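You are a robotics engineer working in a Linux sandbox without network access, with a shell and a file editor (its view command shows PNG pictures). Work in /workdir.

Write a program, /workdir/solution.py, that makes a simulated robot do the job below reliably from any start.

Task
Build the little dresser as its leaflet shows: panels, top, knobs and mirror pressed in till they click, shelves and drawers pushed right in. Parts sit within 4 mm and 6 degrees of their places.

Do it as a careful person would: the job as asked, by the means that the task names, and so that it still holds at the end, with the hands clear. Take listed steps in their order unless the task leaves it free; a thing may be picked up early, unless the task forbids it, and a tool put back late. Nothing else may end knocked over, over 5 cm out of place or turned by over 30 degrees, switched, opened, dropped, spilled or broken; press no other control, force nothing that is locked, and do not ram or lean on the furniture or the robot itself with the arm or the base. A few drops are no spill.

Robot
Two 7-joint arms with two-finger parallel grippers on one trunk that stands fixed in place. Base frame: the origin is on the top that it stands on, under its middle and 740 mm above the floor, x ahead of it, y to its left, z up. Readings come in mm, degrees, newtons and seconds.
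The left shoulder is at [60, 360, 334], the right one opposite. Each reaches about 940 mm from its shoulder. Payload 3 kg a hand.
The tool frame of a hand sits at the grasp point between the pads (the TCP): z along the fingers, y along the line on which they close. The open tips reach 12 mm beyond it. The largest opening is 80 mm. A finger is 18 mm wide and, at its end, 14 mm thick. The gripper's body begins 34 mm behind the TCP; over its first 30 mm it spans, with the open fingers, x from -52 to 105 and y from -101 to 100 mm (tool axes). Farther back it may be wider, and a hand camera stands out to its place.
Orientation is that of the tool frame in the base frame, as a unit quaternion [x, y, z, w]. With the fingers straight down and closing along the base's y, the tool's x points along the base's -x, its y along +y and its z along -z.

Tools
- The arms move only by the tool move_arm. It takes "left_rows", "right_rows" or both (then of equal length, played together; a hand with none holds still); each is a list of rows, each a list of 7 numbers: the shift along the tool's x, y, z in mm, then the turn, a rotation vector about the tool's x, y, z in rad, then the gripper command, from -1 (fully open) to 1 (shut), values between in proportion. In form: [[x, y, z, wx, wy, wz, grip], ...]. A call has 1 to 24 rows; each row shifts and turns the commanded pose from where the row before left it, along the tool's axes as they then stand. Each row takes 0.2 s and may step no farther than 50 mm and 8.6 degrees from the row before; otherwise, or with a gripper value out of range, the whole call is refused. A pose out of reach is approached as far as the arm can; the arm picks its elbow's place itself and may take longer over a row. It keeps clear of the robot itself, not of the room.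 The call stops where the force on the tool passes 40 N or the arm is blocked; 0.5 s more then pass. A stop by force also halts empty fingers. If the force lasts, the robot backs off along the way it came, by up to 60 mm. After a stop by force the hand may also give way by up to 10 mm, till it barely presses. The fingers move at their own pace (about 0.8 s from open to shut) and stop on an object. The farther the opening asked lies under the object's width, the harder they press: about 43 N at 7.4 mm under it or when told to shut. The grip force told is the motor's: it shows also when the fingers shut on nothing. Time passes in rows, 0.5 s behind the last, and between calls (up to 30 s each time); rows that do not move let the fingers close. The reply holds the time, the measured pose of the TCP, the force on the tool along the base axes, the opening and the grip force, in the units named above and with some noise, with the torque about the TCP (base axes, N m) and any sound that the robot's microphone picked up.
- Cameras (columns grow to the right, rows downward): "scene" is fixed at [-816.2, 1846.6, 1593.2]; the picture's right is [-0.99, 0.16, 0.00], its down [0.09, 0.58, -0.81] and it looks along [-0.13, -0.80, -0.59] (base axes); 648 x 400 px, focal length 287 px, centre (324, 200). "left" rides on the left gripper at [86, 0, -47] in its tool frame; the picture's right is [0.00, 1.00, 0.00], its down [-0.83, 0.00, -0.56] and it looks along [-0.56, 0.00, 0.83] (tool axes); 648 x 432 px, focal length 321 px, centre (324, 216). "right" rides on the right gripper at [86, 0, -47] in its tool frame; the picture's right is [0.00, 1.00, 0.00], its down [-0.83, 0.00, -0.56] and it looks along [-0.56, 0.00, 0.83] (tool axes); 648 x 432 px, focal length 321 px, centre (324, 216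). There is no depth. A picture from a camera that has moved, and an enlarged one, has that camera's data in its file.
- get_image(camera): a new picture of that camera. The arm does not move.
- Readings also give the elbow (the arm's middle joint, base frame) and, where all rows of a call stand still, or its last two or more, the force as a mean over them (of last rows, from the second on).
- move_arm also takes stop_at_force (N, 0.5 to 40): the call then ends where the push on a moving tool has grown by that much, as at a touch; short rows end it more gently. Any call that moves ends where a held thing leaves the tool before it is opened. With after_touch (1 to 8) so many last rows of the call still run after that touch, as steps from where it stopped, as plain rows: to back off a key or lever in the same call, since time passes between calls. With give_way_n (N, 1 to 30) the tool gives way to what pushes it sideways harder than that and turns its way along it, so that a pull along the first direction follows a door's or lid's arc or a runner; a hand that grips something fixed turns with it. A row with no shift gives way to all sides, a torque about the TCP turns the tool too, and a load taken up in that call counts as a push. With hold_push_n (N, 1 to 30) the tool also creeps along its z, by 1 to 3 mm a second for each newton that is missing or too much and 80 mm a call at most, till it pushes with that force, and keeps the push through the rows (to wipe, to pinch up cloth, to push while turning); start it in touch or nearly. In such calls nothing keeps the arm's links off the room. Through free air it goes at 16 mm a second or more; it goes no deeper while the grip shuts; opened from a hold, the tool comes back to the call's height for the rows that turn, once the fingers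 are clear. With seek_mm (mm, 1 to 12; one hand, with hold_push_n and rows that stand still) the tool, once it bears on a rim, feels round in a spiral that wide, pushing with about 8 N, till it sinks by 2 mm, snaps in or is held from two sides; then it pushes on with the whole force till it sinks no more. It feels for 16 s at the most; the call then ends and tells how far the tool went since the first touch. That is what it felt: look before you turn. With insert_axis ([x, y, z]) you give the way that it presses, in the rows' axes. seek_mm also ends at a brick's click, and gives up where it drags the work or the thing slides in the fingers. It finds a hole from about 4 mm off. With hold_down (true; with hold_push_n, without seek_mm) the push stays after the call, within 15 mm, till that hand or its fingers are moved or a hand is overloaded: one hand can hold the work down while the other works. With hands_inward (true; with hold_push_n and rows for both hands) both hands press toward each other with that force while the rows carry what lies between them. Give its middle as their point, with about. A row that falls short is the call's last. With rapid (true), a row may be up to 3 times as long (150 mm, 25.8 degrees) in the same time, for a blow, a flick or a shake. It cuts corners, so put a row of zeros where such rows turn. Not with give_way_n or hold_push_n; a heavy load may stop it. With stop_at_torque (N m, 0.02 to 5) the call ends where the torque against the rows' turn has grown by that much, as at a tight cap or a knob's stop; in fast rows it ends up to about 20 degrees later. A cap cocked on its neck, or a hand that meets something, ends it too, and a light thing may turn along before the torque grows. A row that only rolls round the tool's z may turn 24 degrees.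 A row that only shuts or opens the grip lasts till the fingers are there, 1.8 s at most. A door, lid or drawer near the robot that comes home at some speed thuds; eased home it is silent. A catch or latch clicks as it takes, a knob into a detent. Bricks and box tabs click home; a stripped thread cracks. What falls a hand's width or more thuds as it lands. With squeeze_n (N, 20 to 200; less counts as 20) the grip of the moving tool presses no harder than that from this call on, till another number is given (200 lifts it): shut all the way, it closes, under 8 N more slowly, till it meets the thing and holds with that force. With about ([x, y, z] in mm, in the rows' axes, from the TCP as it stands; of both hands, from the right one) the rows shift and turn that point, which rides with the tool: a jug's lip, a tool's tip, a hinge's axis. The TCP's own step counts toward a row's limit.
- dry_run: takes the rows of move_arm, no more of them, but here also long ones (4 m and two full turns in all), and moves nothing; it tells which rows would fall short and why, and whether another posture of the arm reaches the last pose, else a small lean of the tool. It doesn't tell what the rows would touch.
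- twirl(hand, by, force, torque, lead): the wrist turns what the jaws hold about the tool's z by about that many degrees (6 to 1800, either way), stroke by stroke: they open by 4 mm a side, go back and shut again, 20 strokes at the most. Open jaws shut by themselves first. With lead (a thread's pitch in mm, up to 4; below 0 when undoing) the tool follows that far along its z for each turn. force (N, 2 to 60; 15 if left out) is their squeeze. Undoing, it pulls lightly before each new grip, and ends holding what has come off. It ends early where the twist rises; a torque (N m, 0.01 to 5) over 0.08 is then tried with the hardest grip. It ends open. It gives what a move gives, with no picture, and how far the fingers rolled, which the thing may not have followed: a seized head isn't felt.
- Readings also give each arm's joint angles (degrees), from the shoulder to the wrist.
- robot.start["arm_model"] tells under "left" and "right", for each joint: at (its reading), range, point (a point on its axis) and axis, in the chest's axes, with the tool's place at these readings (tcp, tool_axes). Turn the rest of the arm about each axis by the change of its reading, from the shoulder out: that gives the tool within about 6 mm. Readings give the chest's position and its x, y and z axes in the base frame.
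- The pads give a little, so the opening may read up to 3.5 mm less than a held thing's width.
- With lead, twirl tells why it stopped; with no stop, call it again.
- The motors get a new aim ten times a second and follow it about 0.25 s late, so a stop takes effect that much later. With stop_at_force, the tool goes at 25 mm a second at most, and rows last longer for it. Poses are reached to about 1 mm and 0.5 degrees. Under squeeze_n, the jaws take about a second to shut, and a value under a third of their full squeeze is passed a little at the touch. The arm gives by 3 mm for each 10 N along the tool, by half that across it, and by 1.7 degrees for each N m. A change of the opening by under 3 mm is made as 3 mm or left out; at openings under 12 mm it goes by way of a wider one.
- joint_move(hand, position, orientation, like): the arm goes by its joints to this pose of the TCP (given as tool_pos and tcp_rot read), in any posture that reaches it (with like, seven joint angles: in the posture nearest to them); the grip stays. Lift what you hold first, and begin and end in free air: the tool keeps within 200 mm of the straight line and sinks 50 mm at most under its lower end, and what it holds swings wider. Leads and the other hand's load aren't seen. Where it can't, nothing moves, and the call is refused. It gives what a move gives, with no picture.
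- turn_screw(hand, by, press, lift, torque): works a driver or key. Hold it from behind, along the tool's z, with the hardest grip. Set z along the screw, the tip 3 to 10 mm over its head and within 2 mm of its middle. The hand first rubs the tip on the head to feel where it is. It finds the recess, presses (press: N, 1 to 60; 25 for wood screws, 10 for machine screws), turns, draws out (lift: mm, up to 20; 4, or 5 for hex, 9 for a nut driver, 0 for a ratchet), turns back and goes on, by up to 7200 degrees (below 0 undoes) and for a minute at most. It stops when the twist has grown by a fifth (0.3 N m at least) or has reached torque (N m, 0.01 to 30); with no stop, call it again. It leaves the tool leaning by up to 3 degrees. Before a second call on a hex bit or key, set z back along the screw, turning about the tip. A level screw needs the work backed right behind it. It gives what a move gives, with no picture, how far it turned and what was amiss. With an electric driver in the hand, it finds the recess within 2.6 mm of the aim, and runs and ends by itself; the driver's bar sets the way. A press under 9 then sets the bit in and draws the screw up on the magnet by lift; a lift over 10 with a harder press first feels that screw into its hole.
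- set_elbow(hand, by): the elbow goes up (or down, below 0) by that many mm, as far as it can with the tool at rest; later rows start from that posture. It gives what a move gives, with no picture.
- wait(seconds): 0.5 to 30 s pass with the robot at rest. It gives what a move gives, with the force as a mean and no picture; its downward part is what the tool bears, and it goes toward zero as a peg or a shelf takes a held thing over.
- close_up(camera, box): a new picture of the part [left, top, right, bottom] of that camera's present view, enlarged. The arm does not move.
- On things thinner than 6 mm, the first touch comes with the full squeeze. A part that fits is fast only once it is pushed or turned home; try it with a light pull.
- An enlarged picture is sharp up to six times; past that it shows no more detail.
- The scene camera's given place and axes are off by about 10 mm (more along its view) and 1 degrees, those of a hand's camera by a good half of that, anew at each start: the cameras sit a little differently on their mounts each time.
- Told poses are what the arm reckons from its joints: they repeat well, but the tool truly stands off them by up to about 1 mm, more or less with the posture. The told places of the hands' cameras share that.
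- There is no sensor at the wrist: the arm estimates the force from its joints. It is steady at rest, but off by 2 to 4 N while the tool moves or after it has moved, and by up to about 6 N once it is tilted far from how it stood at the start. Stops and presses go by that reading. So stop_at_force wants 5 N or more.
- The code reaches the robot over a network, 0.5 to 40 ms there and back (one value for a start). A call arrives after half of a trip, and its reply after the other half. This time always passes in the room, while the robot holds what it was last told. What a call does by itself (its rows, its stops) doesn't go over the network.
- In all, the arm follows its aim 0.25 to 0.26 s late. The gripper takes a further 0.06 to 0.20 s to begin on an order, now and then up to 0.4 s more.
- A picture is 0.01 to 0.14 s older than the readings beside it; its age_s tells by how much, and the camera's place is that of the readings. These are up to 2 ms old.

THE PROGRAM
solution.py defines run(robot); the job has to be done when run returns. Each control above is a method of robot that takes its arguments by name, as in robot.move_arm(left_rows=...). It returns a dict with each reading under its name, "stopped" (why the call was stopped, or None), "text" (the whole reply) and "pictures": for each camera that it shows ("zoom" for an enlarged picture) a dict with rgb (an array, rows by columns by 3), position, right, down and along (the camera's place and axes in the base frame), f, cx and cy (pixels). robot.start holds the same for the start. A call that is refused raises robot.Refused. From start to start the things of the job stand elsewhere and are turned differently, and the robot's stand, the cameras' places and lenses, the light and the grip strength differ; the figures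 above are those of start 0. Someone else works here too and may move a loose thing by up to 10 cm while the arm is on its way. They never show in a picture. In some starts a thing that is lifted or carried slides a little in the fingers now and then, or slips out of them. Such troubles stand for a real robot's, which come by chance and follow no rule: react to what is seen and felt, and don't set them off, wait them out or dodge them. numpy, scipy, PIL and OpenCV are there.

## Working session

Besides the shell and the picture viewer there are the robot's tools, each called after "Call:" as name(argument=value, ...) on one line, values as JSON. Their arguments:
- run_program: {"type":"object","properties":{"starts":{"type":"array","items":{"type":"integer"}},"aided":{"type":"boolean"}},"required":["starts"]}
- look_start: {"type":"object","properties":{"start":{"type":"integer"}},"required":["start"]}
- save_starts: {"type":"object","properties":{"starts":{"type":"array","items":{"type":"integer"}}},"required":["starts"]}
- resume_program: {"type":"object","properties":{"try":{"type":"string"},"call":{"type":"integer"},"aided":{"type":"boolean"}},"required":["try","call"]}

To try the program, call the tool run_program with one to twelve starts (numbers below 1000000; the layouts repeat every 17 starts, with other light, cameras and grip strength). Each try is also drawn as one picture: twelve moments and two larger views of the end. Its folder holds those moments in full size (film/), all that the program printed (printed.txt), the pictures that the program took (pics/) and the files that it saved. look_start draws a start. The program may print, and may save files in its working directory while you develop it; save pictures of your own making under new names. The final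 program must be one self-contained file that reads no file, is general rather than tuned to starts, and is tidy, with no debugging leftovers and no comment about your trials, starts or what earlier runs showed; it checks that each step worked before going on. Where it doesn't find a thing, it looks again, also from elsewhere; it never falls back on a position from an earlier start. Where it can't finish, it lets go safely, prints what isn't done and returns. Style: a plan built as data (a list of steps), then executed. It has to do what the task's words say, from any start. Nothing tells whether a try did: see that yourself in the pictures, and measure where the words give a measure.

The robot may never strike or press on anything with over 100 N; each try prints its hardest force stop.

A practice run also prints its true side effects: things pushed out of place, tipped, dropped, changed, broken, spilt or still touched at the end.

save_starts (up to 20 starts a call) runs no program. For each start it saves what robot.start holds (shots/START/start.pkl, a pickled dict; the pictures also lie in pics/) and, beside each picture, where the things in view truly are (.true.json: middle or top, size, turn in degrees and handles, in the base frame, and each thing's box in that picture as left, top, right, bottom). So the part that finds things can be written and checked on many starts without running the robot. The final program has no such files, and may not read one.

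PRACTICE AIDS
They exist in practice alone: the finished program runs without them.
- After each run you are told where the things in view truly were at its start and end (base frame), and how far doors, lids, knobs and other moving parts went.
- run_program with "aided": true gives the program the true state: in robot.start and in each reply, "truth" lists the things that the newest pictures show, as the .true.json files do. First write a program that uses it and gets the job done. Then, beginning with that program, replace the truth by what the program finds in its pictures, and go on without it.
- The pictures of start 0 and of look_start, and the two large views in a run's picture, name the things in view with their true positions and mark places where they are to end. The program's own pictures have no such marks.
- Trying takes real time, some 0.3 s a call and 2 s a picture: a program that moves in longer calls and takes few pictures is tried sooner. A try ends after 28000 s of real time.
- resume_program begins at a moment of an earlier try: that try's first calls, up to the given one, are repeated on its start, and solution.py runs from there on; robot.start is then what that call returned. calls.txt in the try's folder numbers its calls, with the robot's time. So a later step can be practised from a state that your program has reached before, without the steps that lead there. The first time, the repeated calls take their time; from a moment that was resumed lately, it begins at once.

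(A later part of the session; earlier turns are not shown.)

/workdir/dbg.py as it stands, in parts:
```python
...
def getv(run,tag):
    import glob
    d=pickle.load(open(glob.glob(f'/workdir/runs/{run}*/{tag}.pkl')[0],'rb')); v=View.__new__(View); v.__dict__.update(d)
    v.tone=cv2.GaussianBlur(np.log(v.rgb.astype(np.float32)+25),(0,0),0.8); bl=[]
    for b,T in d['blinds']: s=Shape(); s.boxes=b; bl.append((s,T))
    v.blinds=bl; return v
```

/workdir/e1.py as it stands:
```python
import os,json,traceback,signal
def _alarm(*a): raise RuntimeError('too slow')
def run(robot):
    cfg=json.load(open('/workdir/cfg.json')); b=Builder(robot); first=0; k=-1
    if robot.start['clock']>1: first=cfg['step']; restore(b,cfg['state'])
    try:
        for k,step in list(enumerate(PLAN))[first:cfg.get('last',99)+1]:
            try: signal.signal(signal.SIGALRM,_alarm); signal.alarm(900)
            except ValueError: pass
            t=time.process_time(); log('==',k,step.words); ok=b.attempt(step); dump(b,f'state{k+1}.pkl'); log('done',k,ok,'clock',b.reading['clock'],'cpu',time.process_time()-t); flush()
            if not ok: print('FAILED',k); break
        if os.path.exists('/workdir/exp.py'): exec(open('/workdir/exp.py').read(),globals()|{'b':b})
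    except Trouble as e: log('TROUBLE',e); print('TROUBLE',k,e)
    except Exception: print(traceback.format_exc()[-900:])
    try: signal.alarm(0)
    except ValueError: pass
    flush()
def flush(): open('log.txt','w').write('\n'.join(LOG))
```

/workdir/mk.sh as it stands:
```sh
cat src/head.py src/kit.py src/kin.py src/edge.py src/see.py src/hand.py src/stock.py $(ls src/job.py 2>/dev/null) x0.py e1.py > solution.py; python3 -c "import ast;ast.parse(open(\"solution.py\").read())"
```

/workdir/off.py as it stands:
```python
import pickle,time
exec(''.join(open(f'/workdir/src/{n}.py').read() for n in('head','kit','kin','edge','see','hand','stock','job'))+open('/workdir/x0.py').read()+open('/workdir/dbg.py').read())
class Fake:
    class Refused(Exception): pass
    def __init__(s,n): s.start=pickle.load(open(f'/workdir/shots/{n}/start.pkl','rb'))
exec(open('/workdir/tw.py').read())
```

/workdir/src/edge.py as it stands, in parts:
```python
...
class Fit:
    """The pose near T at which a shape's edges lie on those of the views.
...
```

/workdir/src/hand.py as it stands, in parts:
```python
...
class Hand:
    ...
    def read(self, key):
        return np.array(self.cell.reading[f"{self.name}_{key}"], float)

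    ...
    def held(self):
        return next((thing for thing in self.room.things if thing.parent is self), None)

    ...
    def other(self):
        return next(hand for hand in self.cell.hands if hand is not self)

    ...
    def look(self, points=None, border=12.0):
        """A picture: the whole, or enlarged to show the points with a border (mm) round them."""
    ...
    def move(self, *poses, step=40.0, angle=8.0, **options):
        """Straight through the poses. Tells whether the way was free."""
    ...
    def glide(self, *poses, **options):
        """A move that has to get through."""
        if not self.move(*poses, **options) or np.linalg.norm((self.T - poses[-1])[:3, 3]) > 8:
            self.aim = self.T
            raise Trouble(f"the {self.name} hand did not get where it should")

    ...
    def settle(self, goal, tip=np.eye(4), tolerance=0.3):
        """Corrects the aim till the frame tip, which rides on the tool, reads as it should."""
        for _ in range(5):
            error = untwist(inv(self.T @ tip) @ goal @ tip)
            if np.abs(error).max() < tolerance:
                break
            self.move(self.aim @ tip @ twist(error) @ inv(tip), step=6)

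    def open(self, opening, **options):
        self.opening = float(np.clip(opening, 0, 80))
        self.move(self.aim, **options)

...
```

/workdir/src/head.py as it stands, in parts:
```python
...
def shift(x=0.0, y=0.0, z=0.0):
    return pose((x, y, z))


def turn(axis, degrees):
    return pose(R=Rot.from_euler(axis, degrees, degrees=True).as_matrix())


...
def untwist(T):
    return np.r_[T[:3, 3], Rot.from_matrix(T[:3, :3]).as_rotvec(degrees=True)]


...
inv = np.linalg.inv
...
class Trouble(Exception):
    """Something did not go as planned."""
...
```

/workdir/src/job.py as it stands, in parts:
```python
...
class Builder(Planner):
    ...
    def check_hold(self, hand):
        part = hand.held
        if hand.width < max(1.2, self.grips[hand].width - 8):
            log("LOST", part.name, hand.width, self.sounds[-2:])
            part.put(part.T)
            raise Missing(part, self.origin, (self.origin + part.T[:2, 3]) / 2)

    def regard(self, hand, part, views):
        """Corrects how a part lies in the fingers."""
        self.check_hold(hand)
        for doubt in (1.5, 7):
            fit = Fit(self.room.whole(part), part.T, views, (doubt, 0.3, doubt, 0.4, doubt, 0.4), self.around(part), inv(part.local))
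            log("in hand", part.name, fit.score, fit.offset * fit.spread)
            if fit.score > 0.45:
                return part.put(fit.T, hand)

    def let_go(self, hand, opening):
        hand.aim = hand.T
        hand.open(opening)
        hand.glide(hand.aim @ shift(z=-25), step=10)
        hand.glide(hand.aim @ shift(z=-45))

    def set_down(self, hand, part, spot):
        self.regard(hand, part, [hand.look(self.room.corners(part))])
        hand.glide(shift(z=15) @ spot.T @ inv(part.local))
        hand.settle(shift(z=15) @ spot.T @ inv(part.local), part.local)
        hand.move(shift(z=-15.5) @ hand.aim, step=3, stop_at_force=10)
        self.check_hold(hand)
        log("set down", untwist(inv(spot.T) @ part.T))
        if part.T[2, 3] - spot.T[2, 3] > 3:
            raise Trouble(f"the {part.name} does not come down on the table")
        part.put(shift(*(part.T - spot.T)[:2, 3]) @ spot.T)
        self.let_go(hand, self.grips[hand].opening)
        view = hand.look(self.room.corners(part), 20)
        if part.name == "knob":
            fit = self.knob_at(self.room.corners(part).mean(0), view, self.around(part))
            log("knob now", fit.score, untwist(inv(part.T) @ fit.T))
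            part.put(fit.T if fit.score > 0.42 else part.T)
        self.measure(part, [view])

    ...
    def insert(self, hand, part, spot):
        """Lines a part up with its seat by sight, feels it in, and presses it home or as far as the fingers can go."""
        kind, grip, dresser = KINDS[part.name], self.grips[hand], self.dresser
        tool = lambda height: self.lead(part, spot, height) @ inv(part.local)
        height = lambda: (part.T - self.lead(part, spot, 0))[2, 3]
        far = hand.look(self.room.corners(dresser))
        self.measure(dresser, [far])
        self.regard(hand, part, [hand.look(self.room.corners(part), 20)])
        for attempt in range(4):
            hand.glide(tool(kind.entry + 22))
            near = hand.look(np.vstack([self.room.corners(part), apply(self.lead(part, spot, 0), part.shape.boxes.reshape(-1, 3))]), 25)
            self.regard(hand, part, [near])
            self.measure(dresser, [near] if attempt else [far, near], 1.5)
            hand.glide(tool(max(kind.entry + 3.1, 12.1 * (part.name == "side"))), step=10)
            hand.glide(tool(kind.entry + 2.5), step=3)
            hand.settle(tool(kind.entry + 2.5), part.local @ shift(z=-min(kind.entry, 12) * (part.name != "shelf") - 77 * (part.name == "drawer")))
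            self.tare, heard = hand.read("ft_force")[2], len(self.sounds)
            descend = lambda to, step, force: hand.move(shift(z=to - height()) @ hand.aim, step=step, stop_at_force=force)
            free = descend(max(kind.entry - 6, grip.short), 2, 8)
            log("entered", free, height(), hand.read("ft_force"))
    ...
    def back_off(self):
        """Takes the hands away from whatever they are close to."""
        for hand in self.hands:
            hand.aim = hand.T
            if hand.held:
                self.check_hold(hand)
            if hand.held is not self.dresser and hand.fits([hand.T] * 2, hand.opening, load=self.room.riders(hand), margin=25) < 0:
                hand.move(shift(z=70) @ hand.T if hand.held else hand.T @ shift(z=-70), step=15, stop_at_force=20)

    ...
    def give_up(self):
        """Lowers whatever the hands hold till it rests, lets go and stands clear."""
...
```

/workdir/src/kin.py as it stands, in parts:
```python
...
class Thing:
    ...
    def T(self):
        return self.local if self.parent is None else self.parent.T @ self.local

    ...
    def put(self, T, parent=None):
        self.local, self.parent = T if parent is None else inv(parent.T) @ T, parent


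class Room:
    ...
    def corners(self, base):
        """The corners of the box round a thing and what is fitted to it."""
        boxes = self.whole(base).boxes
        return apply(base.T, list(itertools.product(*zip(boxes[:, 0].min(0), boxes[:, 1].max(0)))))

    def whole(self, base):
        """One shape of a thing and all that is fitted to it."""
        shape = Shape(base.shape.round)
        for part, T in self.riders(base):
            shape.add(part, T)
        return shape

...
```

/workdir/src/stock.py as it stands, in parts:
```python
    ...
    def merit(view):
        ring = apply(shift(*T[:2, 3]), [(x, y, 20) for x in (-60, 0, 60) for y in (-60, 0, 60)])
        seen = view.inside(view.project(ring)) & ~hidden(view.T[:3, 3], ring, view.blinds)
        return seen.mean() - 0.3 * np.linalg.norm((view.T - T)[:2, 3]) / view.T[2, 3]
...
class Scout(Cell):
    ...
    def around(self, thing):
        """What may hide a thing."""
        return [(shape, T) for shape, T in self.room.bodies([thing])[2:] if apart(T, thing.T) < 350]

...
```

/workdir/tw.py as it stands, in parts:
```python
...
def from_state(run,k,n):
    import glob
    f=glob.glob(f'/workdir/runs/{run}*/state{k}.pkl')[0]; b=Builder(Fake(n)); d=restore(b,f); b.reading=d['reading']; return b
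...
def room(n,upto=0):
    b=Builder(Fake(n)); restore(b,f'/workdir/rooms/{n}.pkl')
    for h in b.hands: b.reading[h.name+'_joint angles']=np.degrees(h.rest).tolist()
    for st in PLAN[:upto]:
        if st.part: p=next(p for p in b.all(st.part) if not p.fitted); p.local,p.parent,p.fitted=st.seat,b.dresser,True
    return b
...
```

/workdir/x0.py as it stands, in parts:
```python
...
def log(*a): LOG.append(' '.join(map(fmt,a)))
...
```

View /workdir/pics/m1.png

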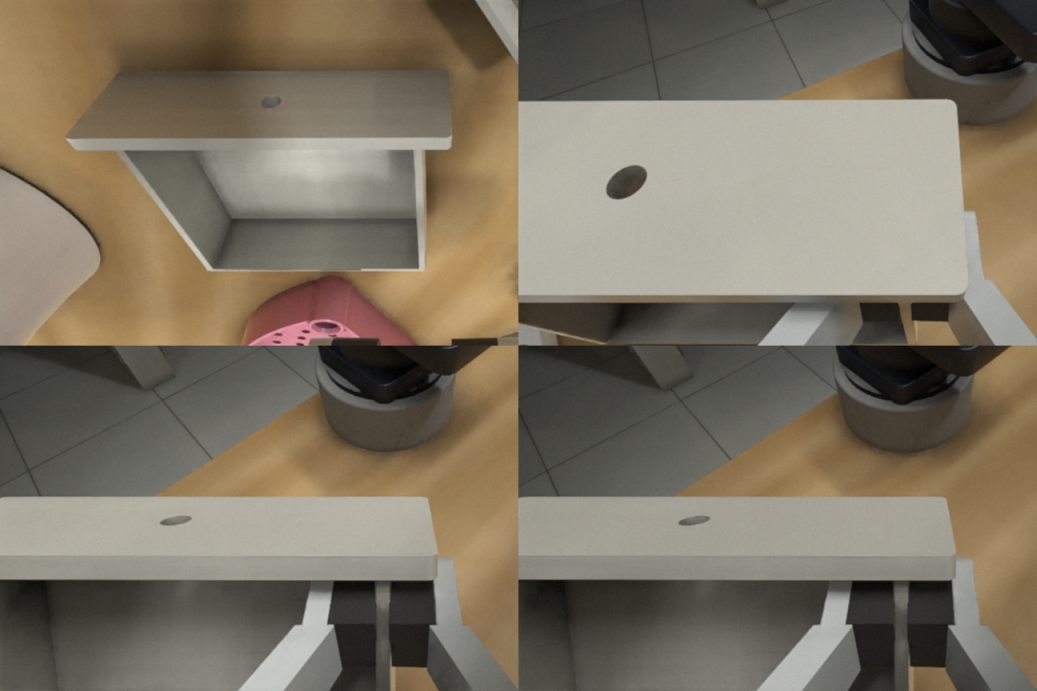

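```bash
cd /workdir && cat dbg.py | head -50; cat src/edge.py | sed -n 1,147p
```

```text
def draw(view,things,scale=1):
    im=cv2.resize(view.rgb[...,::-1].copy(),None,fx=scale,fy=scale,interpolation=cv2.INTER_CUBIC)
    for k,(shape,T) in enumerate(things):
        seen,px,n,J=outline(shape,T,view,[t for j,t in enumerate(things) if j!=k])
        for p in (px+0.5)*scale-0.5: cv2.circle(im,(int(round(p[0]*16)),int(round(p[1]*16))),14,(0,0,255),-1,cv2.LINE_AA,4)
    return im
def ortho(view,T,xr,yr,res=0.2):
    X,Y=np.meshgrid(np.arange(xr[0],xr[1],res),np.arange(yr[1],yr[0],-res))
    px=view.project(apply(T,np.stack([X,Y,0*X],-1))).astype(np.float32)
    return cv2.remap(view.rgb[...,::-1].copy(),px,None,cv2.INTER_CUBIC)
def scan(view,T,a,b,thr=0.3,wide=None):
    """edge positions along segment a->b (part frame), as coordinates"""
    a,b=np.array(a,float),np.array(b,float)
    n=int(np.linalg.norm(b-a)/0.05); P=np.linspace(a,b,n)
    offs=[np.zeros(3)] if wide is None else [s*np.array(wide) for s in np.linspace(-1,1,15)]
    t=np.mean([cv2.remap(view.tone,view.project(apply(T,P+o))[None].astype(np.float32),None,cv2.INTER_CUBIC)[0] for o in offs],0)
    px=np.linalg.norm(np.diff(view.project(apply(T,P)),axis=0),axis=1).mean(); k=max(1,int(1/px))
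    g=np.r_[np.zeros(k),np.linalg.norm(t[2*k:]-t[:-2*k],axis=1),np.zeros(k)]
    from scipy.signal import find_peaks
    pk=find_peaks(g,height=thr*0.1,prominence=thr*0.05)[0]; ax=np.abs(b-a).argmax()
    return [(round(float(P[i,ax]),2),round(float(g[i]),2)) for i in pk]
def tune(build,par,groups,spread=(1.5,1.5,1.5,.7,.7,.7),rounds=4,sig=2.0):
    """groups: list of (T, views, others). returns tuned parameters and poses"""
    names=list(par); x0=np.array([par[k] for k in names],float); x=x0.copy(); Ts=[g[0] for g in groups]
    for r in range(rounds):
        S=build(**dict(zip(names,x))); n=len(S.points)
        D=[]
        for i in range(len(x)):
            for e in (1e-3,-1e-3):
                P=build(**dict(zip(names,x+e*np.eye(len(x))[i]))).points
                if len(P)==n: D.append((P-S.points)/e); break
        D=np.array(D); rows=[]
        for gi,(g,T) in enumerate(zip(groups,Ts)):
            for v in g[1]:
                seen,px,nr,J=outline(S,T,v,g[2]); s,at=v.edges(px,nr,7); w=(4,2.5,1.5,1,1,1)[r]
                m=s*np.exp(-.5*(at/w/1.5)**2); k=np.arange(len(seen)),m.argmax(1)
                Jp=np.array([((v.project(apply(T,S.points[seen]+0.01*d[seen]))-px)*nr).sum(1)*100 for d in D]).T
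                Jg=np.zeros((len(seen),6*len(groups))); Jg[:,6*gi:6*gi+6]=J*np.array(spread)
                rows.append(np.c_[Jp*sig,Jg,at[k],m[k]])
        A=np.vstack(rows); J,gap,m=A[:,:-2],A[:,-2],A[:,-1]; st_=np.zeros(J.shape[1])
        for _ in range(5):
            ww=m/(1+((gap-J@st_)/w)**2); H=J.T@(J*ww[:,None])+np.eye(J.shape[1]); st_=np.linalg.solve(H,J.T@(ww*gap))
        x=x+sig*st_[:len(x)]; Ts=[T@twist(st_[len(x)+6*i:len(x)+6*i+6]*np.array(spread)) for i,T in enumerate(Ts)]
    sd=sig*np.sqrt(np.diag(inv(H)))[:len(x)]
    print(' '.join(f'{k}={a:.2f}±{b:.2f}' for k,a,b in zip(names,x,sd)),'score',round(m.mean(),2))
    return build(**dict(zip(names,x))),Ts
def why(h,poses,load=(),skip=()):
    arm,poses=h.arm,trace(poses,40,10)
    q,good=arm.solve(poses[-1],h.rng.uniform(arm.lo,arm.hi,(200,7)),40,0.3); q=q[good]
    way=[q[np.unique(np.rint(q/0.2),axis=0,return_index=True)[1]]]; n=[len(way[0])]
def hidden(eye, points, things):
    """Which points lie behind a box of things, a list of (shape, pose), as seen from eye."""
    out = np.zeros(len(points), bool)
    for shape, T in things:
        e = apply(inv(T), eye)
        d = (apply(inv(T), points) - e)[:, None] + 1e-9
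        t0, t1 = (shape.boxes[:, 0] + 0.12 - e) / d, (shape.boxes[:, 1] - 0.12 - e) / d
        near, far = np.minimum(t0, t1).max(2), np.maximum(t0, t1).min(2)
        out |= ((near < far) & (near < 1) & (far > 0)).any(1)
    return out


def told_pose(picture):
    return pose(picture["position"], Rot.from_matrix(np.array([picture[k] for k in ("right", "down", "along")]).T).as_matrix())


class View:
    """One picture. told is its camera's pose by the arm's readings, and mount the true pose in that frame."""

    def __init__(self, picture, told, mount=np.eye(4), blinds=(), tint=None):
        self.told, self.T = told, told @ mount
        self.f, self.centre = picture["f"], np.array([picture["cx"], picture["cy"]]) - 0.5
        self.rgb, self.blinds, self.tint = np.asarray(picture["rgb"]), list(blinds), tint
        self.size = np.array(self.rgb.shape[1::-1])
        self.tone = cv2.GaussianBlur(np.log(self.rgb.astype(np.float32) + 25), (0, 0), 0.8)

    def remount(self, mount):
        self.T = self.told @ mount

    def project(self, points, T=None):
        p = apply(inv(self.T if T is None else T), points)
        return self.centre + self.f * p[..., :2] / np.maximum(p[..., 2:], 1)

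    def meets(self, pixel, z):
        """The point at height z that a pixel shows."""
        ray = self.T[:3, :3] @ np.r_[(pixel - self.centre) / self.f, 1]
        return self.T[:3, 3] + ray * (z - self.T[2, 3]) / ray[2]

    def inside(self, pixels, border=3):
        return ((pixels > border) & (pixels < self.size - 1 - np.array(border))).all(-1)

    def edges(self, pixels, normals, reach):
        """Edge strength (0 to 1) at the peaks across each point, in half pixels, and the peaks' offsets."""
        steps = np.arange(-2 * reach - 3, 2 * reach + 4) / 2
        across = pixels[:, None] + steps[:, None] * normals[:, None]
        tangent = (normals[:, ::-1] * (1, -1))[:, None]
        tone = sum(cv2.remap(self.tone, (across + s * tangent).astype(np.float32), None, cv2.INTER_LINEAR,
                             borderMode=cv2.BORDER_REPLICATE) for s in (-3, -1.5, 0, 1.5, 3)) / 5
        g = np.linalg.norm(tone[:, 4:] - tone[:, :-4], axis=2)
        before, here, after = g[:, :-2], g[:, 1:-1], g[:, 2:]
        strength = np.where((here > before) & (here >= after), here ** 2 / (here ** 2 + 0.07 ** 2), 0)
        return strength, steps[3:-3] + np.clip(0.25 * (before - after) / np.minimum(before - 2 * here + after, -1e-9), -0.25, 0.25)


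def outline(shape, T, view, others, pivot=np.eye(4)):
    """The edge points of a shape that a view shows: indices, pixels, normals, and pixels per unit of twist."""
    eye = view.T[:3, 3]
    facing = turn("z", np.degrees(np.arctan2(*apply(inv(T), eye)[1::-1]))) if shape.round else HERE
    points = apply(facing, shape.points)
    world = apply(T, points)
    pixels = view.project(world)
    along = view.project(world + 0.1 * shape.tangents @ (T @ facing)[:3, :3].T) - pixels
    seen = np.flatnonzero(view.inside(pixels) & (np.linalg.norm(along, axis=1) > 0.02 * view.f / np.linalg.norm(world - eye, axis=1)))
    seen = seen[~hidden(eye, world[seen], [(shape, T @ facing), *others, *view.blinds])]
    normals = unit(along[seen])[:, ::-1] * (-1, 1)
    moved = [view.project(apply(T @ pivot @ twist(0.01 * e) @ inv(pivot), points[seen])) - pixels[seen] for e in np.eye(6)]
    return seen, pixels[seen], normals, 100 * (np.array(moved) * normals).sum(2).T


class Fit:
    """The pose near T at which a shape's edges lie on those of the views.

    spread gives the doubt about T along and about the axes of pivot, a frame on the shape (mm, degrees; 0 is certain).
    score is the share of the visible edges that were found, and doubt what is left of spread."""

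    def __init__(self, shape, T, views, spread, others=(), pivot=np.eye(4)):
        self.shape, self.T, self.views, self.others, self.pivot = shape, T, views, list(others), pivot
        self.spread = np.array(spread, float)
        self.score, self.doubt, self.matches = 0.0, self.spread, []
        self.offset = np.zeros(6)
        if self.search():
            for width in (2.5, 1.5, 1.0, 0.7):
                self.refine(width)

    def advance(self, step):
        self.offset = self.offset + step
        self.T = self.T @ self.pivot @ twist(step * self.spread) @ inv(self.pivot)

    def search(self):
        """Cross-entropy search for the twist that brings most edge points onto edges."""
        lines = [(view, *outline(self.shape, self.T, view, self.others, self.pivot)[1:]) for view in self.views]
        lines = [line for line in lines if len(line[1])]
        if sum(len(line[1]) for line in lines) < 12:
            return False
        J = np.vstack([line[3] for line in lines]) * self.spread
        reach = int(np.clip(2.5 * np.percentile(np.linalg.norm(J, axis=1), 90), 4, 90))
        peaks = np.vstack([view.edges(pixels, normals, reach)[0] for view, pixels, normals, _ in lines]).astype(np.float32)
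        rng = np.random.default_rng(0)
        tries, step = rng.normal(size=(3000, 6)), 0.5
        for _ in range(7):
            blur = max(0.7, 0.12 * step * reach)
            field = np.max([np.roll(peaks, k, 1) * np.exp(-k * k / 8 / blur ** 2) for k in range(-int(4 * blur), int(4 * blur) + 1)], 0)
            column = np.clip(np.rint(2 * (tries @ J.T + reach)).astype(int), 0, 4 * reach)
            gain = field[np.arange(len(J)), column].mean(1) - 0.004 * (tries ** 2 * (self.spread > 0)).sum(1)
            best = tries[np.argsort(-gain)[:25]]
            tries = np.vstack([best, np.repeat(best, 30, 0) + step * rng.normal(size=(750, 6)) * rng.uniform(0, 1, (750, 6))])
            step *= 0.6
        self.advance(best[0])
        return True

    def refine(self, width):
        """A robust least squares step to the nearest edges."""
        self.matches, rows = [], []
        for view in self.views:
            seen, pixels, normals, J = outline(self.shape, self.T, view, self.others, self.pivot)
            if len(seen):
                strength, at = view.edges(pixels, normals, 5)
                merit = strength * np.exp(-0.5 * (at / (1.5 * width)) ** 2)
                k = np.arange(len(seen)), merit.argmax(1)
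                self.matches.append((view, self.shape.points[seen], pixels + at[k][:, None] * normals, normals, merit[k]))
                rows.append(np.c_[J * self.spread, at[k], merit[k]])
        if not rows:
            return
        rows = np.vstack(rows)
        J, gap, merit, step = rows[:, :6], rows[:, 6], rows[:, 7], np.zeros(6)
        for _ in range(4):
            w = 0.5 * merit / (1 + ((gap - J @ step) / width) ** 2)
            H = J.T @ (J * w[:, None]) + np.eye(6)
            step = np.linalg.solve(H, J.T @ (w * gap) - self.offset)
        self.advance(step)
        self.score, self.doubt = merit.mean(), np.sqrt(np.diag(inv(H))) * self.spread


def calibrate(fits, T):
    """From fits of one part that rests on the table at about T: the true pose of the camera in its told frame, and of the part."""
    matches = [m for fit in fits for m in fit.matches]
    moved = lambda x: shift(*T[:3, 3]) @ twist(x) @ shift(*-T[:3, 3]) @ T

    def misfit(x):
        gaps = [((view.project(apply(moved(x[6:12]), points), view.told @ twist(x[:6]) @ twist(wobble)) - pixels) * normals).sum(1) * merit
                for wobble, (view, points, pixels, normals, merit) in zip(x[12:].reshape(-1, 6), matches)]
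        gaps = np.concatenate(gaps)
        return np.r_[gaps / (1 + gaps ** 2) ** 0.25, x / prior]

    prior = np.r_[[10] * 3, [1] * 3, 50, 50, 0.3, 0.05, 0.05, 20, np.tile([0.3] * 3 + [0.05] * 3, len(matches))]
    x = least_squares(misfit, np.zeros(len(prior)), x_scale=prior).x
    return twist(x[:6]), moved(x[6:12])
```

View /workdir/runs/036_start8/film.png

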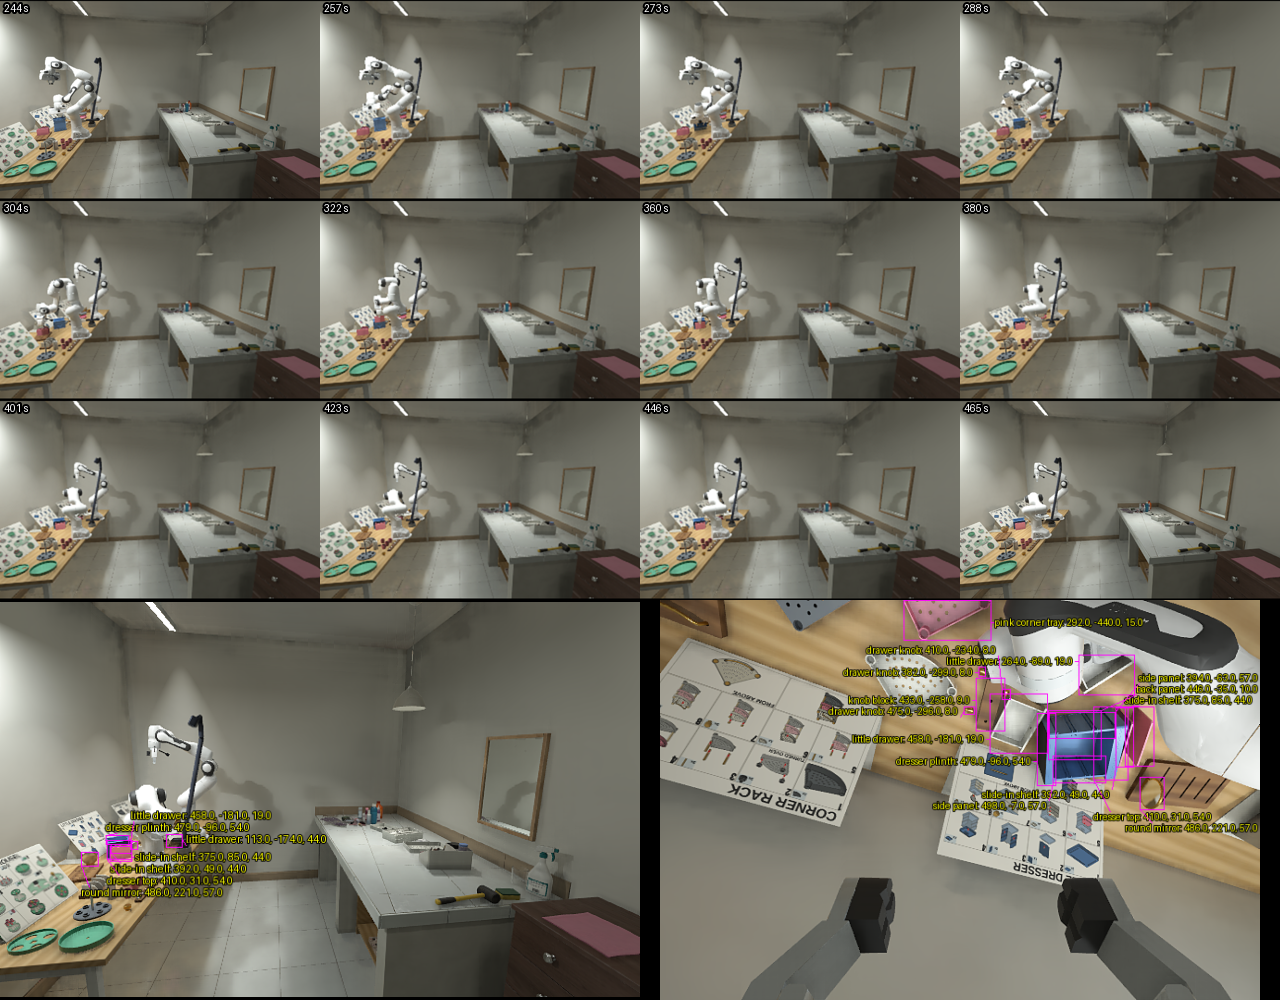

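```bash
cd /workdir && grep -n "def getv" -A8 dbg.py tw.py | head -24; cat > t6.py <<'E'
exec(open('off.py').read())
b=from_state('036',10,8); h=b.hands[0]; p=h.held
v=getv('036','v003'); T=[T for n,T in v.model if n=='drawer' and T[2,3]>60][0]
piv=inv(p.local); R=[]
for a in range(-60,61,8):
    f=Fit(p.shape,T@piv@turn('y',a)@inv(piv),[v],(7,.3,7,.4,4,.4),(),piv); R.append((round(f.score,2),a,untwist(inv(T@piv)@f.T@piv)))
for r in sorted(R,key=lambda r:-r[0])[:4]: print(r)
print(untwist(piv))
E
python3 t6.py
```

```text
dbg.py:59:def getv(run,tag):
dbg.py-60-    import glob
dbg.py-61-    d=pickle.load(open(glob.glob(f'/workdir/runs/{run}*/{tag}.pkl')[0],'rb')); v=View.__new__(View); v.__dict__.update(d)
dbg.py-62-    v.tone=cv2.GaussianBlur(np.log(v.rgb.astype(np.float32)+25),(0,0),0.8); bl=[]
dbg.py-63-    for b,T in d['blinds']: s=Shape(); s.boxes=b; bl.append((s,T))
dbg.py-64-    v.blinds=bl; return v
(np.float64(0.87), -52, array([ -7.29,   0.01,  -2.49,  -0.22, -42.27,  -0.01]))
(np.float64(0.86), -44, array([ -7.31,   0.02,  -2.46,  -0.21, -42.26,  -0.01]))
(np.float64(0.86), -36, array([ -7.34,   0.01,  -2.44,  -0.19, -42.24,  -0.  ]))
(np.float64(0.63), -60, array([ -6.61,   0.02,   6.81,  -0.07, -59.85,  -0.03]))
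[-49.75  27.29 -26.44  80.12 -80.56  61.33]
```

```bash
cd /workdir && cat src/stock.py; sed -n 60,135p src/kit.py
```

```text
# ---------------------------------------------------------------- what lies on the table

LYING_DRAWER, STANDING_DRAWER = turn("x", 90) @ shift(z=44.45), shift(0, -18.5, 88.9)
LYING_KNOB, KNOB_HOLES = shift(z=8) @ turn("x", 90) @ shift(z=-4), [shift(0, y, 18) for y in (-50, 0, 50)]
FLAT = turn("x", 90)
RESTS = {"plinth": [HERE, turn("x", -90)], "drawer": [FLAT, HERE, turn("x", -90)], "top": [HERE], "knob": [FLAT, DOWN],
         "back": [FLAT], "side": [FLAT], "shelf": [FLAT], "mirror": [FLAT], "knob block": [HERE], "panel block": [HERE]}
COLOURS = {"plinth": "blue pink white", "drawer": "white", "shelf": "pink", "mirror": "gold white", "knob block": "brown gold",
           "panel block": "brown pink blue gold"}
BLOCK_SLOTS = [("back", shift(0, 102.5, 19)), ("side", shift(0, 61.5, 19)), ("side", shift(0, 20.5, 19)),
               ("shelf", shift(0, -20.5, 5)), ("shelf", shift(0, -61.5, 5)), ("mirror", shift(0, -102.5, 19))]
BOARD = [("blue", (2, 18), patch(span(68), span(54)))]
PATTERNS = {
    "leaflet": [("white brown blue pink gold", (0,), [(span(230), (-115, 0), -1), (span(210), (-97, 90), 1)]),
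                ("white", (0,), [(span(210), (-112, -97), -1), (span(210), (-97, -75), 1)])],
    "plinth": BOARD, "top": BOARD,
    "drawer": [("white", (33,), patch(span(53), span(46), 20))],
    "knob block": [("brown", (3, 17), patch(span(20), span(72)))],
    "panel block": [("brown pink blue gold", (0, 19), patch(span(66), span(118)))]}


def steepest(views, T):
    """The view that shows a place best."""
    def merit(view):
        ring = apply(shift(*T[:2, 3]), [(x, y, 20) for x in (-60, 0, 60) for y in (-60, 0, 60)])
        seen = view.inside(view.project(ring)) & ~hidden(view.T[:3, 3], ring, view.blinds)
        return seen.mean() - 0.3 * np.linalg.norm((view.T - T)[:2, 3]) / view.T[2, 3]
    return max(views, key=merit)


def settled(shape, T, rest, turns, views, others=(), doubt=5.0, swing=3.0):
    """The best fit of a shape that rests on the table at about T, turned by any of turns."""
    fits = [Fit(shape, T @ turn("z", a) @ rest, [steepest(views, T)], (doubt, doubt, 0, 0, 0, swing), others, inv(rest)) for a in turns]
    return max(fits, key=lambda fit: fit.score)


def resting(shape, attitude):
    """The pose of a shape that lies in this attitude on the table, centred on the origin, and the half sizes of its box."""
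    corners = apply(attitude, shape.boxes.reshape(-1, 3))
    low, high = corners.min(0), corners.max(0)
    return shift(*-(low + high)[:2] / 2, -low[2]) @ attitude, (high - low) / 2


class Missing(Trouble):
    """A thing is not where it was. places: where else it may be."""

    def __init__(self, thing, *places):
        super().__init__(f"the {thing.name} is not where it was")
        self.thing, self.places = thing, places


SURVEY = {"left": [(330, 130), (470, 420), (360, 720)], "right": [(330, -130), (470, -400)]}
CALIBRATION = [(-100, 0, 0, 190), (0, 0, 0, 190), (100, 0, 0, 190), (50, -90, 90, 300), (-50, -90, -90, 300)]
SHAPES = {"plinth": PLINTH, "top": TOP, "back": BACK, "side": SIDE, "shelf": SHELF, "drawer": DRAWER, "knob": KNOB, "mirror": MIRROR,
          "leaflet": LEAFLET, "panel block": PANEL_BLOCK, "knob block": KNOB_BLOCK}


class Scout(Cell):
    """Finds the kit, and keeps what is known of it up to date."""

    def add(self, name, T, parent=None):
        self.room.things.append(Thing(name, SHAPES[name], T, parent))
        return self.room.things[-1]

    def all(self, name):
        return [thing for thing in self.room.things if thing.name == name]

    def survey(self):
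        """Looks the table over, calibrates the cameras and takes stock."""
        views = {hand: [] for hand in self.hands}
        for hand in self.hands:
            hand.glide(shift(z=max(0, 380 - hand.T[2, 3])) @ hand.T, stop_at_force=25)
        for aside in ((0, 0), (-70, 90), (50, -90)):
            self.room.things[2:] = [Thing("unknown", Shape().solid((100, 770), span(1500), (0, 200)).solid((360, 770), span(1500), (0, 270)), HERE)]
            for hand in self.hands:
                hand.other.park()
                views[hand] += [hand.look() for place in SURVEY[hand.name] if hand.overlook(*np.add(place, aside), 600)]
                hand.tint = table_tint(views[hand])
                for view in views[hand]:
                    view.tint = hand.tint
            if self.take_stock(sum(views.values(), [])):
                break
        else:
            raise Trouble("the kit is not all there")
        for hand in self.hands[::-1]:
            self.calibrate(hand)
            for view in views[hand]:
                view.remount(hand.mount)
        self.take_stock(sum(views.values(), []))
        block = self.all("knob block")[0]
        self.find_again(block)
        for _ in KNOB_HOLES:
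            self.add("knob", *self.find_knob(block.T[:2, 3] + (-40, 0)))
        for drawer in self.all("drawer"):
            self.face_drawer(drawer)

    def take_stock(self, views):
        """Replaces all that is known by what the views show. Tells whether that is the whole kit."""
        del self.room.things[2:]
        for score, T in Chart(views, (0, -1000), (800, 1400), 4.0).match(PATTERNS["leaflet"], range(-120, -59, 2), 4):
            if score > 0.55:
                fit = Fit(LEAFLET_FACE, T, views, (8, 8, 0, 0, 0, 1.5))
                self.add("leaflet", fit.T if fit.score > 0.45 else T)
        chart = Chart(views, (0, -700), (760, 1100), 3.0, self.room.bodies()[2:])
        places = lambda name, count, least: [T for score, T in chart.match(PATTERNS[name], range(0, 180, 5), count) if score > least]
        boards, drawers, knob_blocks = places("plinth", 2, 0.6), places("drawer", 3, 0.62), places("knob block", 1, 0.5)
        if len(boards) < 2 or len(drawers) < 3 or not knob_blocks:
            return False
        fits = [[settled(shape, T, HERE, (0, 180), views) for shape in (PLINTH, TOP)] for T in boards]
        plinth, top = max([(fits[0][0], fits[1][1]), (fits[1][0], fits[0][1])], key=lambda pair: pair[0].score + pair[1].score)
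        self.dresser = self.add("plinth", plinth.T)
        self.add("top", top.T)
        for T in drawers:
            self.add("drawer", settled(DRAWER, T, LYING_DRAWER, (0, 180), views).T)
        self.add("knob block", settled(KNOB_BLOCK, knob_blocks[0], HERE, (0,), views).T)
        block = self.add("panel block", HERE)
        for name, T in BLOCK_SLOTS:
            self.add(name, T, block)
        starts = [T @ shift(y=y) for T in places("panel block", 2, 0) for y in (-41, -20, 0, 20, 41)]
        fit = max((settled(self.room.whole(block), T, HERE, (0, 180), views, doubt=7) for T in starts), key=lambda fit: fit.score)
        block.put(fit.T)
        self.room.chart_clutter(views, [thing.T[:2, 3] for thing in self.room.things[2:] if thing.name != "leaflet"])
        return min(fit.score + 0.05, plinth.score, top.score) > 0.55

    def calibrate(self, hand):
        """Finds where the hand's camera truly sits, from views of one part from all round."""
        reach = lambda thing: abs(np.linalg.norm(thing.T[:2, 3] - hand.arm.points[0, :2]) - 470) + 150 * (thing.name == "drawer")
        for thing in sorted(self.all("plinth") + self.all("top") + self.all("drawer"), key=reach):
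            middle = shift(*self.room.corners(thing).mean(0)[:2])
            for yaw in range(0, 360, 30):
                poses = [middle @ turn("z", yaw + a) @ shift(x, y, z) @ DOWN for a, x, y, z in CALIBRATION]
                postures = hand.fits(poses, 80, margin=20) > 0 and hand.postures(poses)
                if postures:
                    break
            else:
                continue
            hand.enter(poses, postures)
            views = []
            for T in poses:
                hand.glide(T)
                views.append(hand.look(self.room.corners(thing), 25))
            starts = [middle @ turn("z", a) @ inv(middle) @ thing.T for a in (0, 180)]
            T = max(starts, key=lambda T: sum(Fit(thing.shape, T, [view], (10, 10, 10, 2, 2, 2)).score for view in views))
            for doubt in (10, 1.5, 0.6):
                fits = [Fit(thing.shape, T, [view], np.repeat([doubt, 0.2 * doubt], 3)) for view in views]
                hand.mount, T = calibrate([fit for fit in fits if fit.score > 0.5] or fits, T)
                for view in views:
                    view.remount(hand.mount)
            if min(Fit(thing.shape, T, [view], np.repeat([0.3, 0.05], 3)).score for view in views) > 0.6:
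                return
            hand.mount = HERE
        raise Trouble(f"the {hand.name} camera could not be calibrated")

    def overlook(self, place, height=430):
        """The hand, an empty one if possible, whose camera now looks down on a place."""
        for hand in sorted(self.hands, key=lambda hand: 1000 * bool(hand.held) + abs(np.linalg.norm(place - hand.arm.points[0, :2]) - 450)):
            if np.linalg.norm((hand.T @ hand.camera @ shift(z=height))[:3, 3] - (*place, 0)) < 30 or hand.overlook(*place, height):
                return hand
        raise Cramped("no camera gets there")

    def around(self, thing):
        """What may hide a thing."""
        return [(shape, T) for shape, T in self.room.bodies([thing])[2:] if apart(T, thing.T) < 350]

    def face_drawer(self, drawer):
        """Tells a drawer's front from its back, in an enlarged picture."""
        corners = self.room.corners(drawer)
        shown = lambda hand: hand.lens.inside(hand.lens.project(corners, hand.T @ hand.camera), (20, 20)).all() and hand.T[2, 3] < 450 \
            and hand.lens.project(corners, hand.T @ hand.camera)[:, 1].max() < 290
        hand = next(filter(shown, self.hands), None) or self.overlook(corners.mean(0)[:2])
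        drawer.put(settled(DRAWER, level(drawer.T @ inv(LYING_DRAWER)), LYING_DRAWER, (0, 90, 180, 270), [hand.look(corners)], self.around(drawer)).T)

    def sweep(self, *places):
        """Hands that look down, one after the other, on these places and then all round the first."""
        ring = [places[0] + aside for aside in ((30, -110), (-60, 110), (30, 220), (-120, -60), (-60, -240))]
        for place in [*places, *ring]:
            try:
                yield self.overlook(np.clip(place, (170, -450), (520, 850))), place
            except Cramped:
                continue

    def find_knob(self, *places, but=None):
        """A knob that is not among those known, but for one: its pose, and the block if it stands in that."""
        block, known = self.all("knob block")[0], [knob for knob in self.all("knob") if knob is not but]
        others = self.room.bodies([but] if but else [])[2:]
        for hand, place in self.sweep(*places):
            view = hand.look(np.array([(*place, 0)]), 190)
            hiding = [(thing.shape, thing.T) for thing in self.all("leaflet") + self.all("mirror") + known]
            size = 16 * view.f / view.T[2, 3]
            gold = cv2.GaussianBlur((colours(view)["gold"] * ~silhouettes(view, hiding + view.blinds, 3)).astype(np.float32), (0, 0), 0.35 * size)
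            peaks = np.argwhere((gold == ndimage.maximum_filter(gold, int(1.6 * size))) & (gold > 0.12))
            peaks = [k[::-1] for k in sorted(peaks, key=lambda k: -gold[tuple(k)])[:8]]
            for pixel in sorted(peaks, key=lambda pixel: np.linalg.norm(view.meets(pixel, 8)[:2] - places[0])):
                holes = [hole for hole in KNOB_HOLES if np.linalg.norm(view.project(apply(block.T @ hole, (0, 0, 8))) - pixel) < 0.6 * size]
                point = view.meets(pixel, 25 if holes else 8)
                fit = self.knob_at(point, hand.look(point[None], 22), others, *[block.T @ hole for hole in holes])
                log("knob?", point, len(holes), fit.score, fit.T[2, :3])
                if fit.score > 0.42 and all(apart(fit.T, knob.T) > 10 for knob in known):
                    return (inv(block.T) @ fit.T, block) if holes else (fit.T, None)
        raise Trouble("a knob is nowhere to be seen")

    def knob_at(self, point, view, others, hole=None):
        """The best fit of a knob in a hole of its block, or at a point on the table."""
        if hole is not None:
            return Fit(KNOB, hole, [view], (2, 2, 0, 0, 0, 0), others)
        lying = settled(KNOB, shift(*point[:2]), LYING_KNOB, range(0, 360, 30), [view], others, 2.5, 12)
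        upturned = settled(KNOB, shift(*point[:2]), shift(z=14) @ DOWN, [0], [view], others, 2.5, 0)
        return upturned if upturned.score > lying.score + 0.1 else lying

    def measure(self, thing, views, doubt=3.0):
        """Corrects the place of a thing that rests on the table, with all that is fitted to it."""
        before, pivot = thing.T, inv(thing.T) @ shift(*self.room.corners(thing).mean(0))
        for doubt in (doubt, 9):
            spread = (doubt, doubt, 0.3, 0.1, 0.1, (3 if thing.name == "knob" else 0.6) * doubt)
            fit = Fit(self.room.whole(thing), before, views, spread, self.around(thing), pivot)
            log("measure", thing.name, fit.score, fit.offset * fit.spread, fit.doubt[[0, 1, 5]])
            if fit.score > (0.42 if thing.name == "knob" else 0.5):
                thing.put(fit.T)
                if apart(before @ pivot, fit.T @ pivot) > 9:
                    raise Trouble(f"the {thing.name} has shifted")
                return
        raise Missing(thing)

    def find_again(self, thing, *places):
        """Looks from above for a thing that has been moved or dropped, where it was last and at these places."""
        places = [self.room.corners(thing).mean(0)[:2], *places]
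        if thing.name == "knob":
            thing.local, thing.parent = self.find_knob(*places, but=thing)
            return
        shape, others = self.room.whole(thing), self.room.bodies([thing])[2:]
        for hand, place in self.sweep(*places):
            view, fits = hand.look(), []
            chart = Chart([view], place - 260, place + 260, 3.0, others)
            for rest, half in (resting(shape, attitude) for attitude in RESTS[thing.name]):
                for height in {min(2 * half[2], 19), 2 * half[2]}:
                    pattern = (COLOURS.get(thing.name, "blue"), (height,), patch(span(half[0]), span(half[1])))
                    fits += [(settled(shape, T, rest, range(0, 360, 90), [view], others, 7), rest)
                             for score, T in chart.match([pattern], range(0, 180, 5), 2) if score > 0.3]
            for fit, rest in sorted(fits, key=lambda pair: -pair[0].score)[:2]:
                close = hand.look(apply(fit.T, shape.boxes.reshape(-1, 3)))
                fit = settled(shape, level(fit.T @ inv(rest)), rest, range(0, 360, 90), [close], others)
                log("again", thing.name, fit.score, untwist(fit.T))
                if fit.score > 0.55:
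                    return thing.put(fit.T)
        raise Trouble(f"the {thing.name} is nowhere to be seen")
        return np.vstack(out)


def span(half):
    return -half, half


def panel(half, foot, head):
    s = Shape().solid(span(half), span(2.5), (0, 122)).solid(span(foot), span(2.5), (-9, 0)).solid(span(head), span(2.5), (122, 128))
    s.lines([-half, half], [-2.5, 2.5], (0, 122)).lines([-half, half], span(2.5), [0, 122])
    s.lines((-half, -head), [-2.5, 2.5], 122).lines((head, half), [-2.5, 2.5], 122).lines([-head, head], span(2.5), 122)
    return s.lines([-head, head], [-2.5, 2.5], (122, 127.5)).frame(span(head - 1.2), span(1.3), 130, 0.2)


def side_panel():
    s = panel(44, 35, 16)
    for low, high, edge in ((4, 7, 7), (35.5, 38.5, 35.5), (43.3, 46.3, 46.3), (77.5, 80.5, 77.5), (85.3, 88.3, 88.3)):
        s.solid(span(44), span(6.5), (low, high)).lines(span(44), [-6.5, 6.5], edge)
        s.lines([-44, 44], (2.5, 6.5), edge).lines([-44, 44], (-6.5, -2.5), edge)
    return s


def drawer():
    s = Shape().solid(span(61), (0, 37), (-5, 0)).solid(span(51.5), (0, 3), (-88.9, -5)).solid(span(51.5), (0, 33), (-88.9, -85.5))
    s.solid((48.5, 51.5), (0, 33), (-88.9, -5)).solid((-51.5, -48.5), (0, 33), (-88.9, -5))
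    s.frame(span(61), (0, 37), [-5, 0], 2).lines([-61, 61], 37, (-5, 0)).lines([-51.5, 51.5], 0, (-85.5, -5))
    s.lines([-51.5, -48.5, 48.5, 51.5], 33, (-85.5, -5)).lines(span(48.5), 33, [-85.5, -88.9]).frame(span(48.5), 3, (-85.5, -5))
    return s.ring((0, 18.5, 0), (3.3, 0, 0), (0, 3.3, 0), 16)


def top():
    s = Shape().solid(span(68), span(54), (0, 12)).solid(span(23), (14, 34), (12, 28))
    for sign in (-1, 1):
        s.solid((65 * sign, 68 * sign), span(54), (12, 22)).solid(span(68), (51 * sign, 54 * sign), (12, 22))
    s.frame(span(68), span(54), [0, 22], 6).frame(span(65), span(51), [12, 22], 4).lines([-23, 23], [14, 34], (12, 28))
    return s.frame(span(23), (14, 34), [12, 28]).frame(span(15.3), (21.2, 26.8), 28)


def mirror():
    s = Shape().solid(span(15), span(2.5), (-12, 0)).solid(span(20), span(3), (0, 10)).lines(span(20), [-3, 3], 0).lines([-20, 20], span(3), 0)
    for a in np.radians([12, 28, 45, 62, 78]):
        s.solid(span(39.5 * np.cos(a)), span(3), (47.5 - 39.5 * np.sin(a), 47.5 + 39.5 * np.sin(a)))
    for y, radius in itertools.product((-3, 3), (36, 39.6)):
        s.ring((0, y, 47.5), (radius, 0, 0), (0, 0, radius), 40)
    return s


def knob():
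    s = Shape(round=True).solid(span(2.6), span(2.6), (-7.9, 0)).solid(span(5.5), span(5.5), (0, 14))
    s.solid(span(7.4), span(3), (0, 12)).solid(span(3), span(7.4), (0, 12))
    for radius, z, n in ((8, 0, 24), (6.3, 14, 20), (2.2, -8, 8)):
        s.ring((0, 0, z), (radius, 0, 0), (0, radius, 0), n)
    for _ in range(3):
        s.lines(0, [-8, 8], (0, 12), 0).lines(0, [-3.05, 3.05], (-6, 0), 0)
    return s


def leaflet():
    """A board that leans back along y, on a stand."""
    s = Shape()
    for k in range(28):
        s.solid(span(210), (5.57 * k - 100, 97 - 1.4 * k), (9.5 * k, 9.5 * k + 9.5))
    return s


PLINTH = Shape().solid(span(68), span(54), (0, 18)).frame(span(68), span(54), [0, 18], 6).frame(span(45.3), (41.2, 46.8), 18)
PLINTH.frame((56.2, 61.8), (-38.3, 32.3), 18).frame((-61.8, -56.2), (-38.3, 32.3), 18)
BACK, SIDE, TOP, DRAWER, MIRROR, LEAFLET = panel(61.5, 45, 20), side_panel(), top(), drawer(), mirror(), leaflet()
SHELF = Shape().solid(span(56), span(2), (0, 88)).frame(span(56), [-2, 2], (0, 88), 3)
SHELF.lines([-56, 56], span(2), [3, 85]).lines([-53, 53], span(2), 88)
KNOB = knob()
LEAFLET_FACE = Shape().solid(span(1), span(1), span(1)).lines(span(210), -97, 5.5).lines(span(210), 55.4, 265.5)
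LEAFLET_FACE.line((-210, -97, 5.5), (-210, 55.4, 265.5)).line((210, -97, 5.5), (210, 55.4, 265.5))
FINGER = Shape().solid(span(9.6), (-0.3, 15), (-12, 12.5)).solid(span(11.5), (-0.3, 27), (-40, -9))
PANEL_BLOCK = Shape().solid(span(66), span(118), (0, 19)).frame(span(66), span(118), [0, 19], 6)
KNOB_BLOCK = Shape().solid(span(20), span(72), (0, 17)).frame(span(20), span(72), [0, 17], 5)
```

```bash
cd /workdir && python3 - <<'E'
s=open('src/job.py').read()
a=s.index("    def regard(self"); b=s.index("    def let_go(self")
s=s[:a]+'''    def regard(self, hand, view=None):
        """Corrects how the part lies in the fingers. Tells whether that is much as before."""
        self.check_hold(hand)
        part, before = hand.held, hand.held.local
        shape, others = self.room.whole(part), self.around(part)
        def fits(view, tries):
            return [Fit(shape, hand.T @ turn("y", a) @ before, [view], (slide, 0.3, slide, 0.4, swing, 0.4), others, inv(before)) for a, slide, swing in tries]
        view = view or hand.look(self.room.corners(part), 20)
        fit = max(fits(view, [(0, 1.5, 1.5), (0, 6, 4)]), key=lambda fit: fit.weight - 0.02 * (fit.spread[0] > 2))
        if fit.score < 0.58:
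            fit = max([fit, *fits(hand.look(), [(a, 7, 4) for a in range(-80, 81, 10)])], key=lambda other: other.weight + 0.08 * (other is fit))
        log("in hand", part.name, fit.score, untwist(inv(hand.T) @ fit.T @ inv(before)))
        if fit.score > 0.45:
            part.put(fit.T, hand)
        return np.abs(untwist(part.local @ inv(before))).max() < 6

    def verify_hold(self, hand, view=None):
        if not self.regard(hand, view):
            raise Trouble(f"the {hand.held.name} has slid in the fingers")

'''+s[b:]
s=s.replace('''        self.regard(hand, part, [hand.look(self.room.corners(part))])
        hand.glide(shift(z=15) @ spot.T @ inv(part.local))
        hand.settle(shift(z=15) @ spot.T @ inv(part.local), part.local)
        hand.move(shift(z=-15.5) @ hand.aim, step=3, stop_at_force=10)
''','''        hand.glide(shift(z=30) @ spot.T @ inv(part.local), stop_at_force=12)
        self.verify_hold(hand)
        hand.settle(shift(z=12) @ spot.T @ inv(part.local), part.local)
        hand.move(shift(z=-12.5) @ hand.aim, step=3, stop_at_force=10)
''')
s=s.replace("self.regard(hand, part, [hand.look(self.room.corners(part), 20)])","self.verify_hold(hand)")
s=s.replace("self.regard(hand, part, [near])","self.verify_hold(hand, near)")
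s=s.replace('''            if hand.held:
                self.check_hold(hand)
            if hand.held is not''','''            if hand.held:
                self.regard(hand)
            if hand.held is not''')
open('src/job.py','w').write(s)
s=open('src/edge.py').read()
s=s.replace("score is the share of the visible edges that were found, and doubt what is left of spread.","score is the share of the visible edges that were found, and weight the same but less where those are few.")
s=s.replace("self.score, self.doubt, self.matches = 0.0, self.spread, []","self.score, self.weight, self.matches = 0.0, 0.0, []")
s=s.replace("self.score, self.doubt = merit.mean(), np.sqrt(np.diag(inv(H))) * self.spread","self.score, self.weight = merit.mean(), merit.sum() / (len(merit) + 15)")
open('src/edge.py','w').write(s)
s=open('src/stock.py').read()
s=s.replace(", fit.doubt[[0, 1, 5]])",")")
open('src/stock.py','w').write(s)
s=open('e1.py').read()
s=s.replace("if not ok: print('FAILED',k); break","if not ok: print('FAILED',k); b.give_up(); break")
open('e1.py','w').write(s)
E
grep -n "\.doubt" src/*.py; echo '{"last":99}' > cfg.json; sh mk.sh
```

```text
(no output)
```

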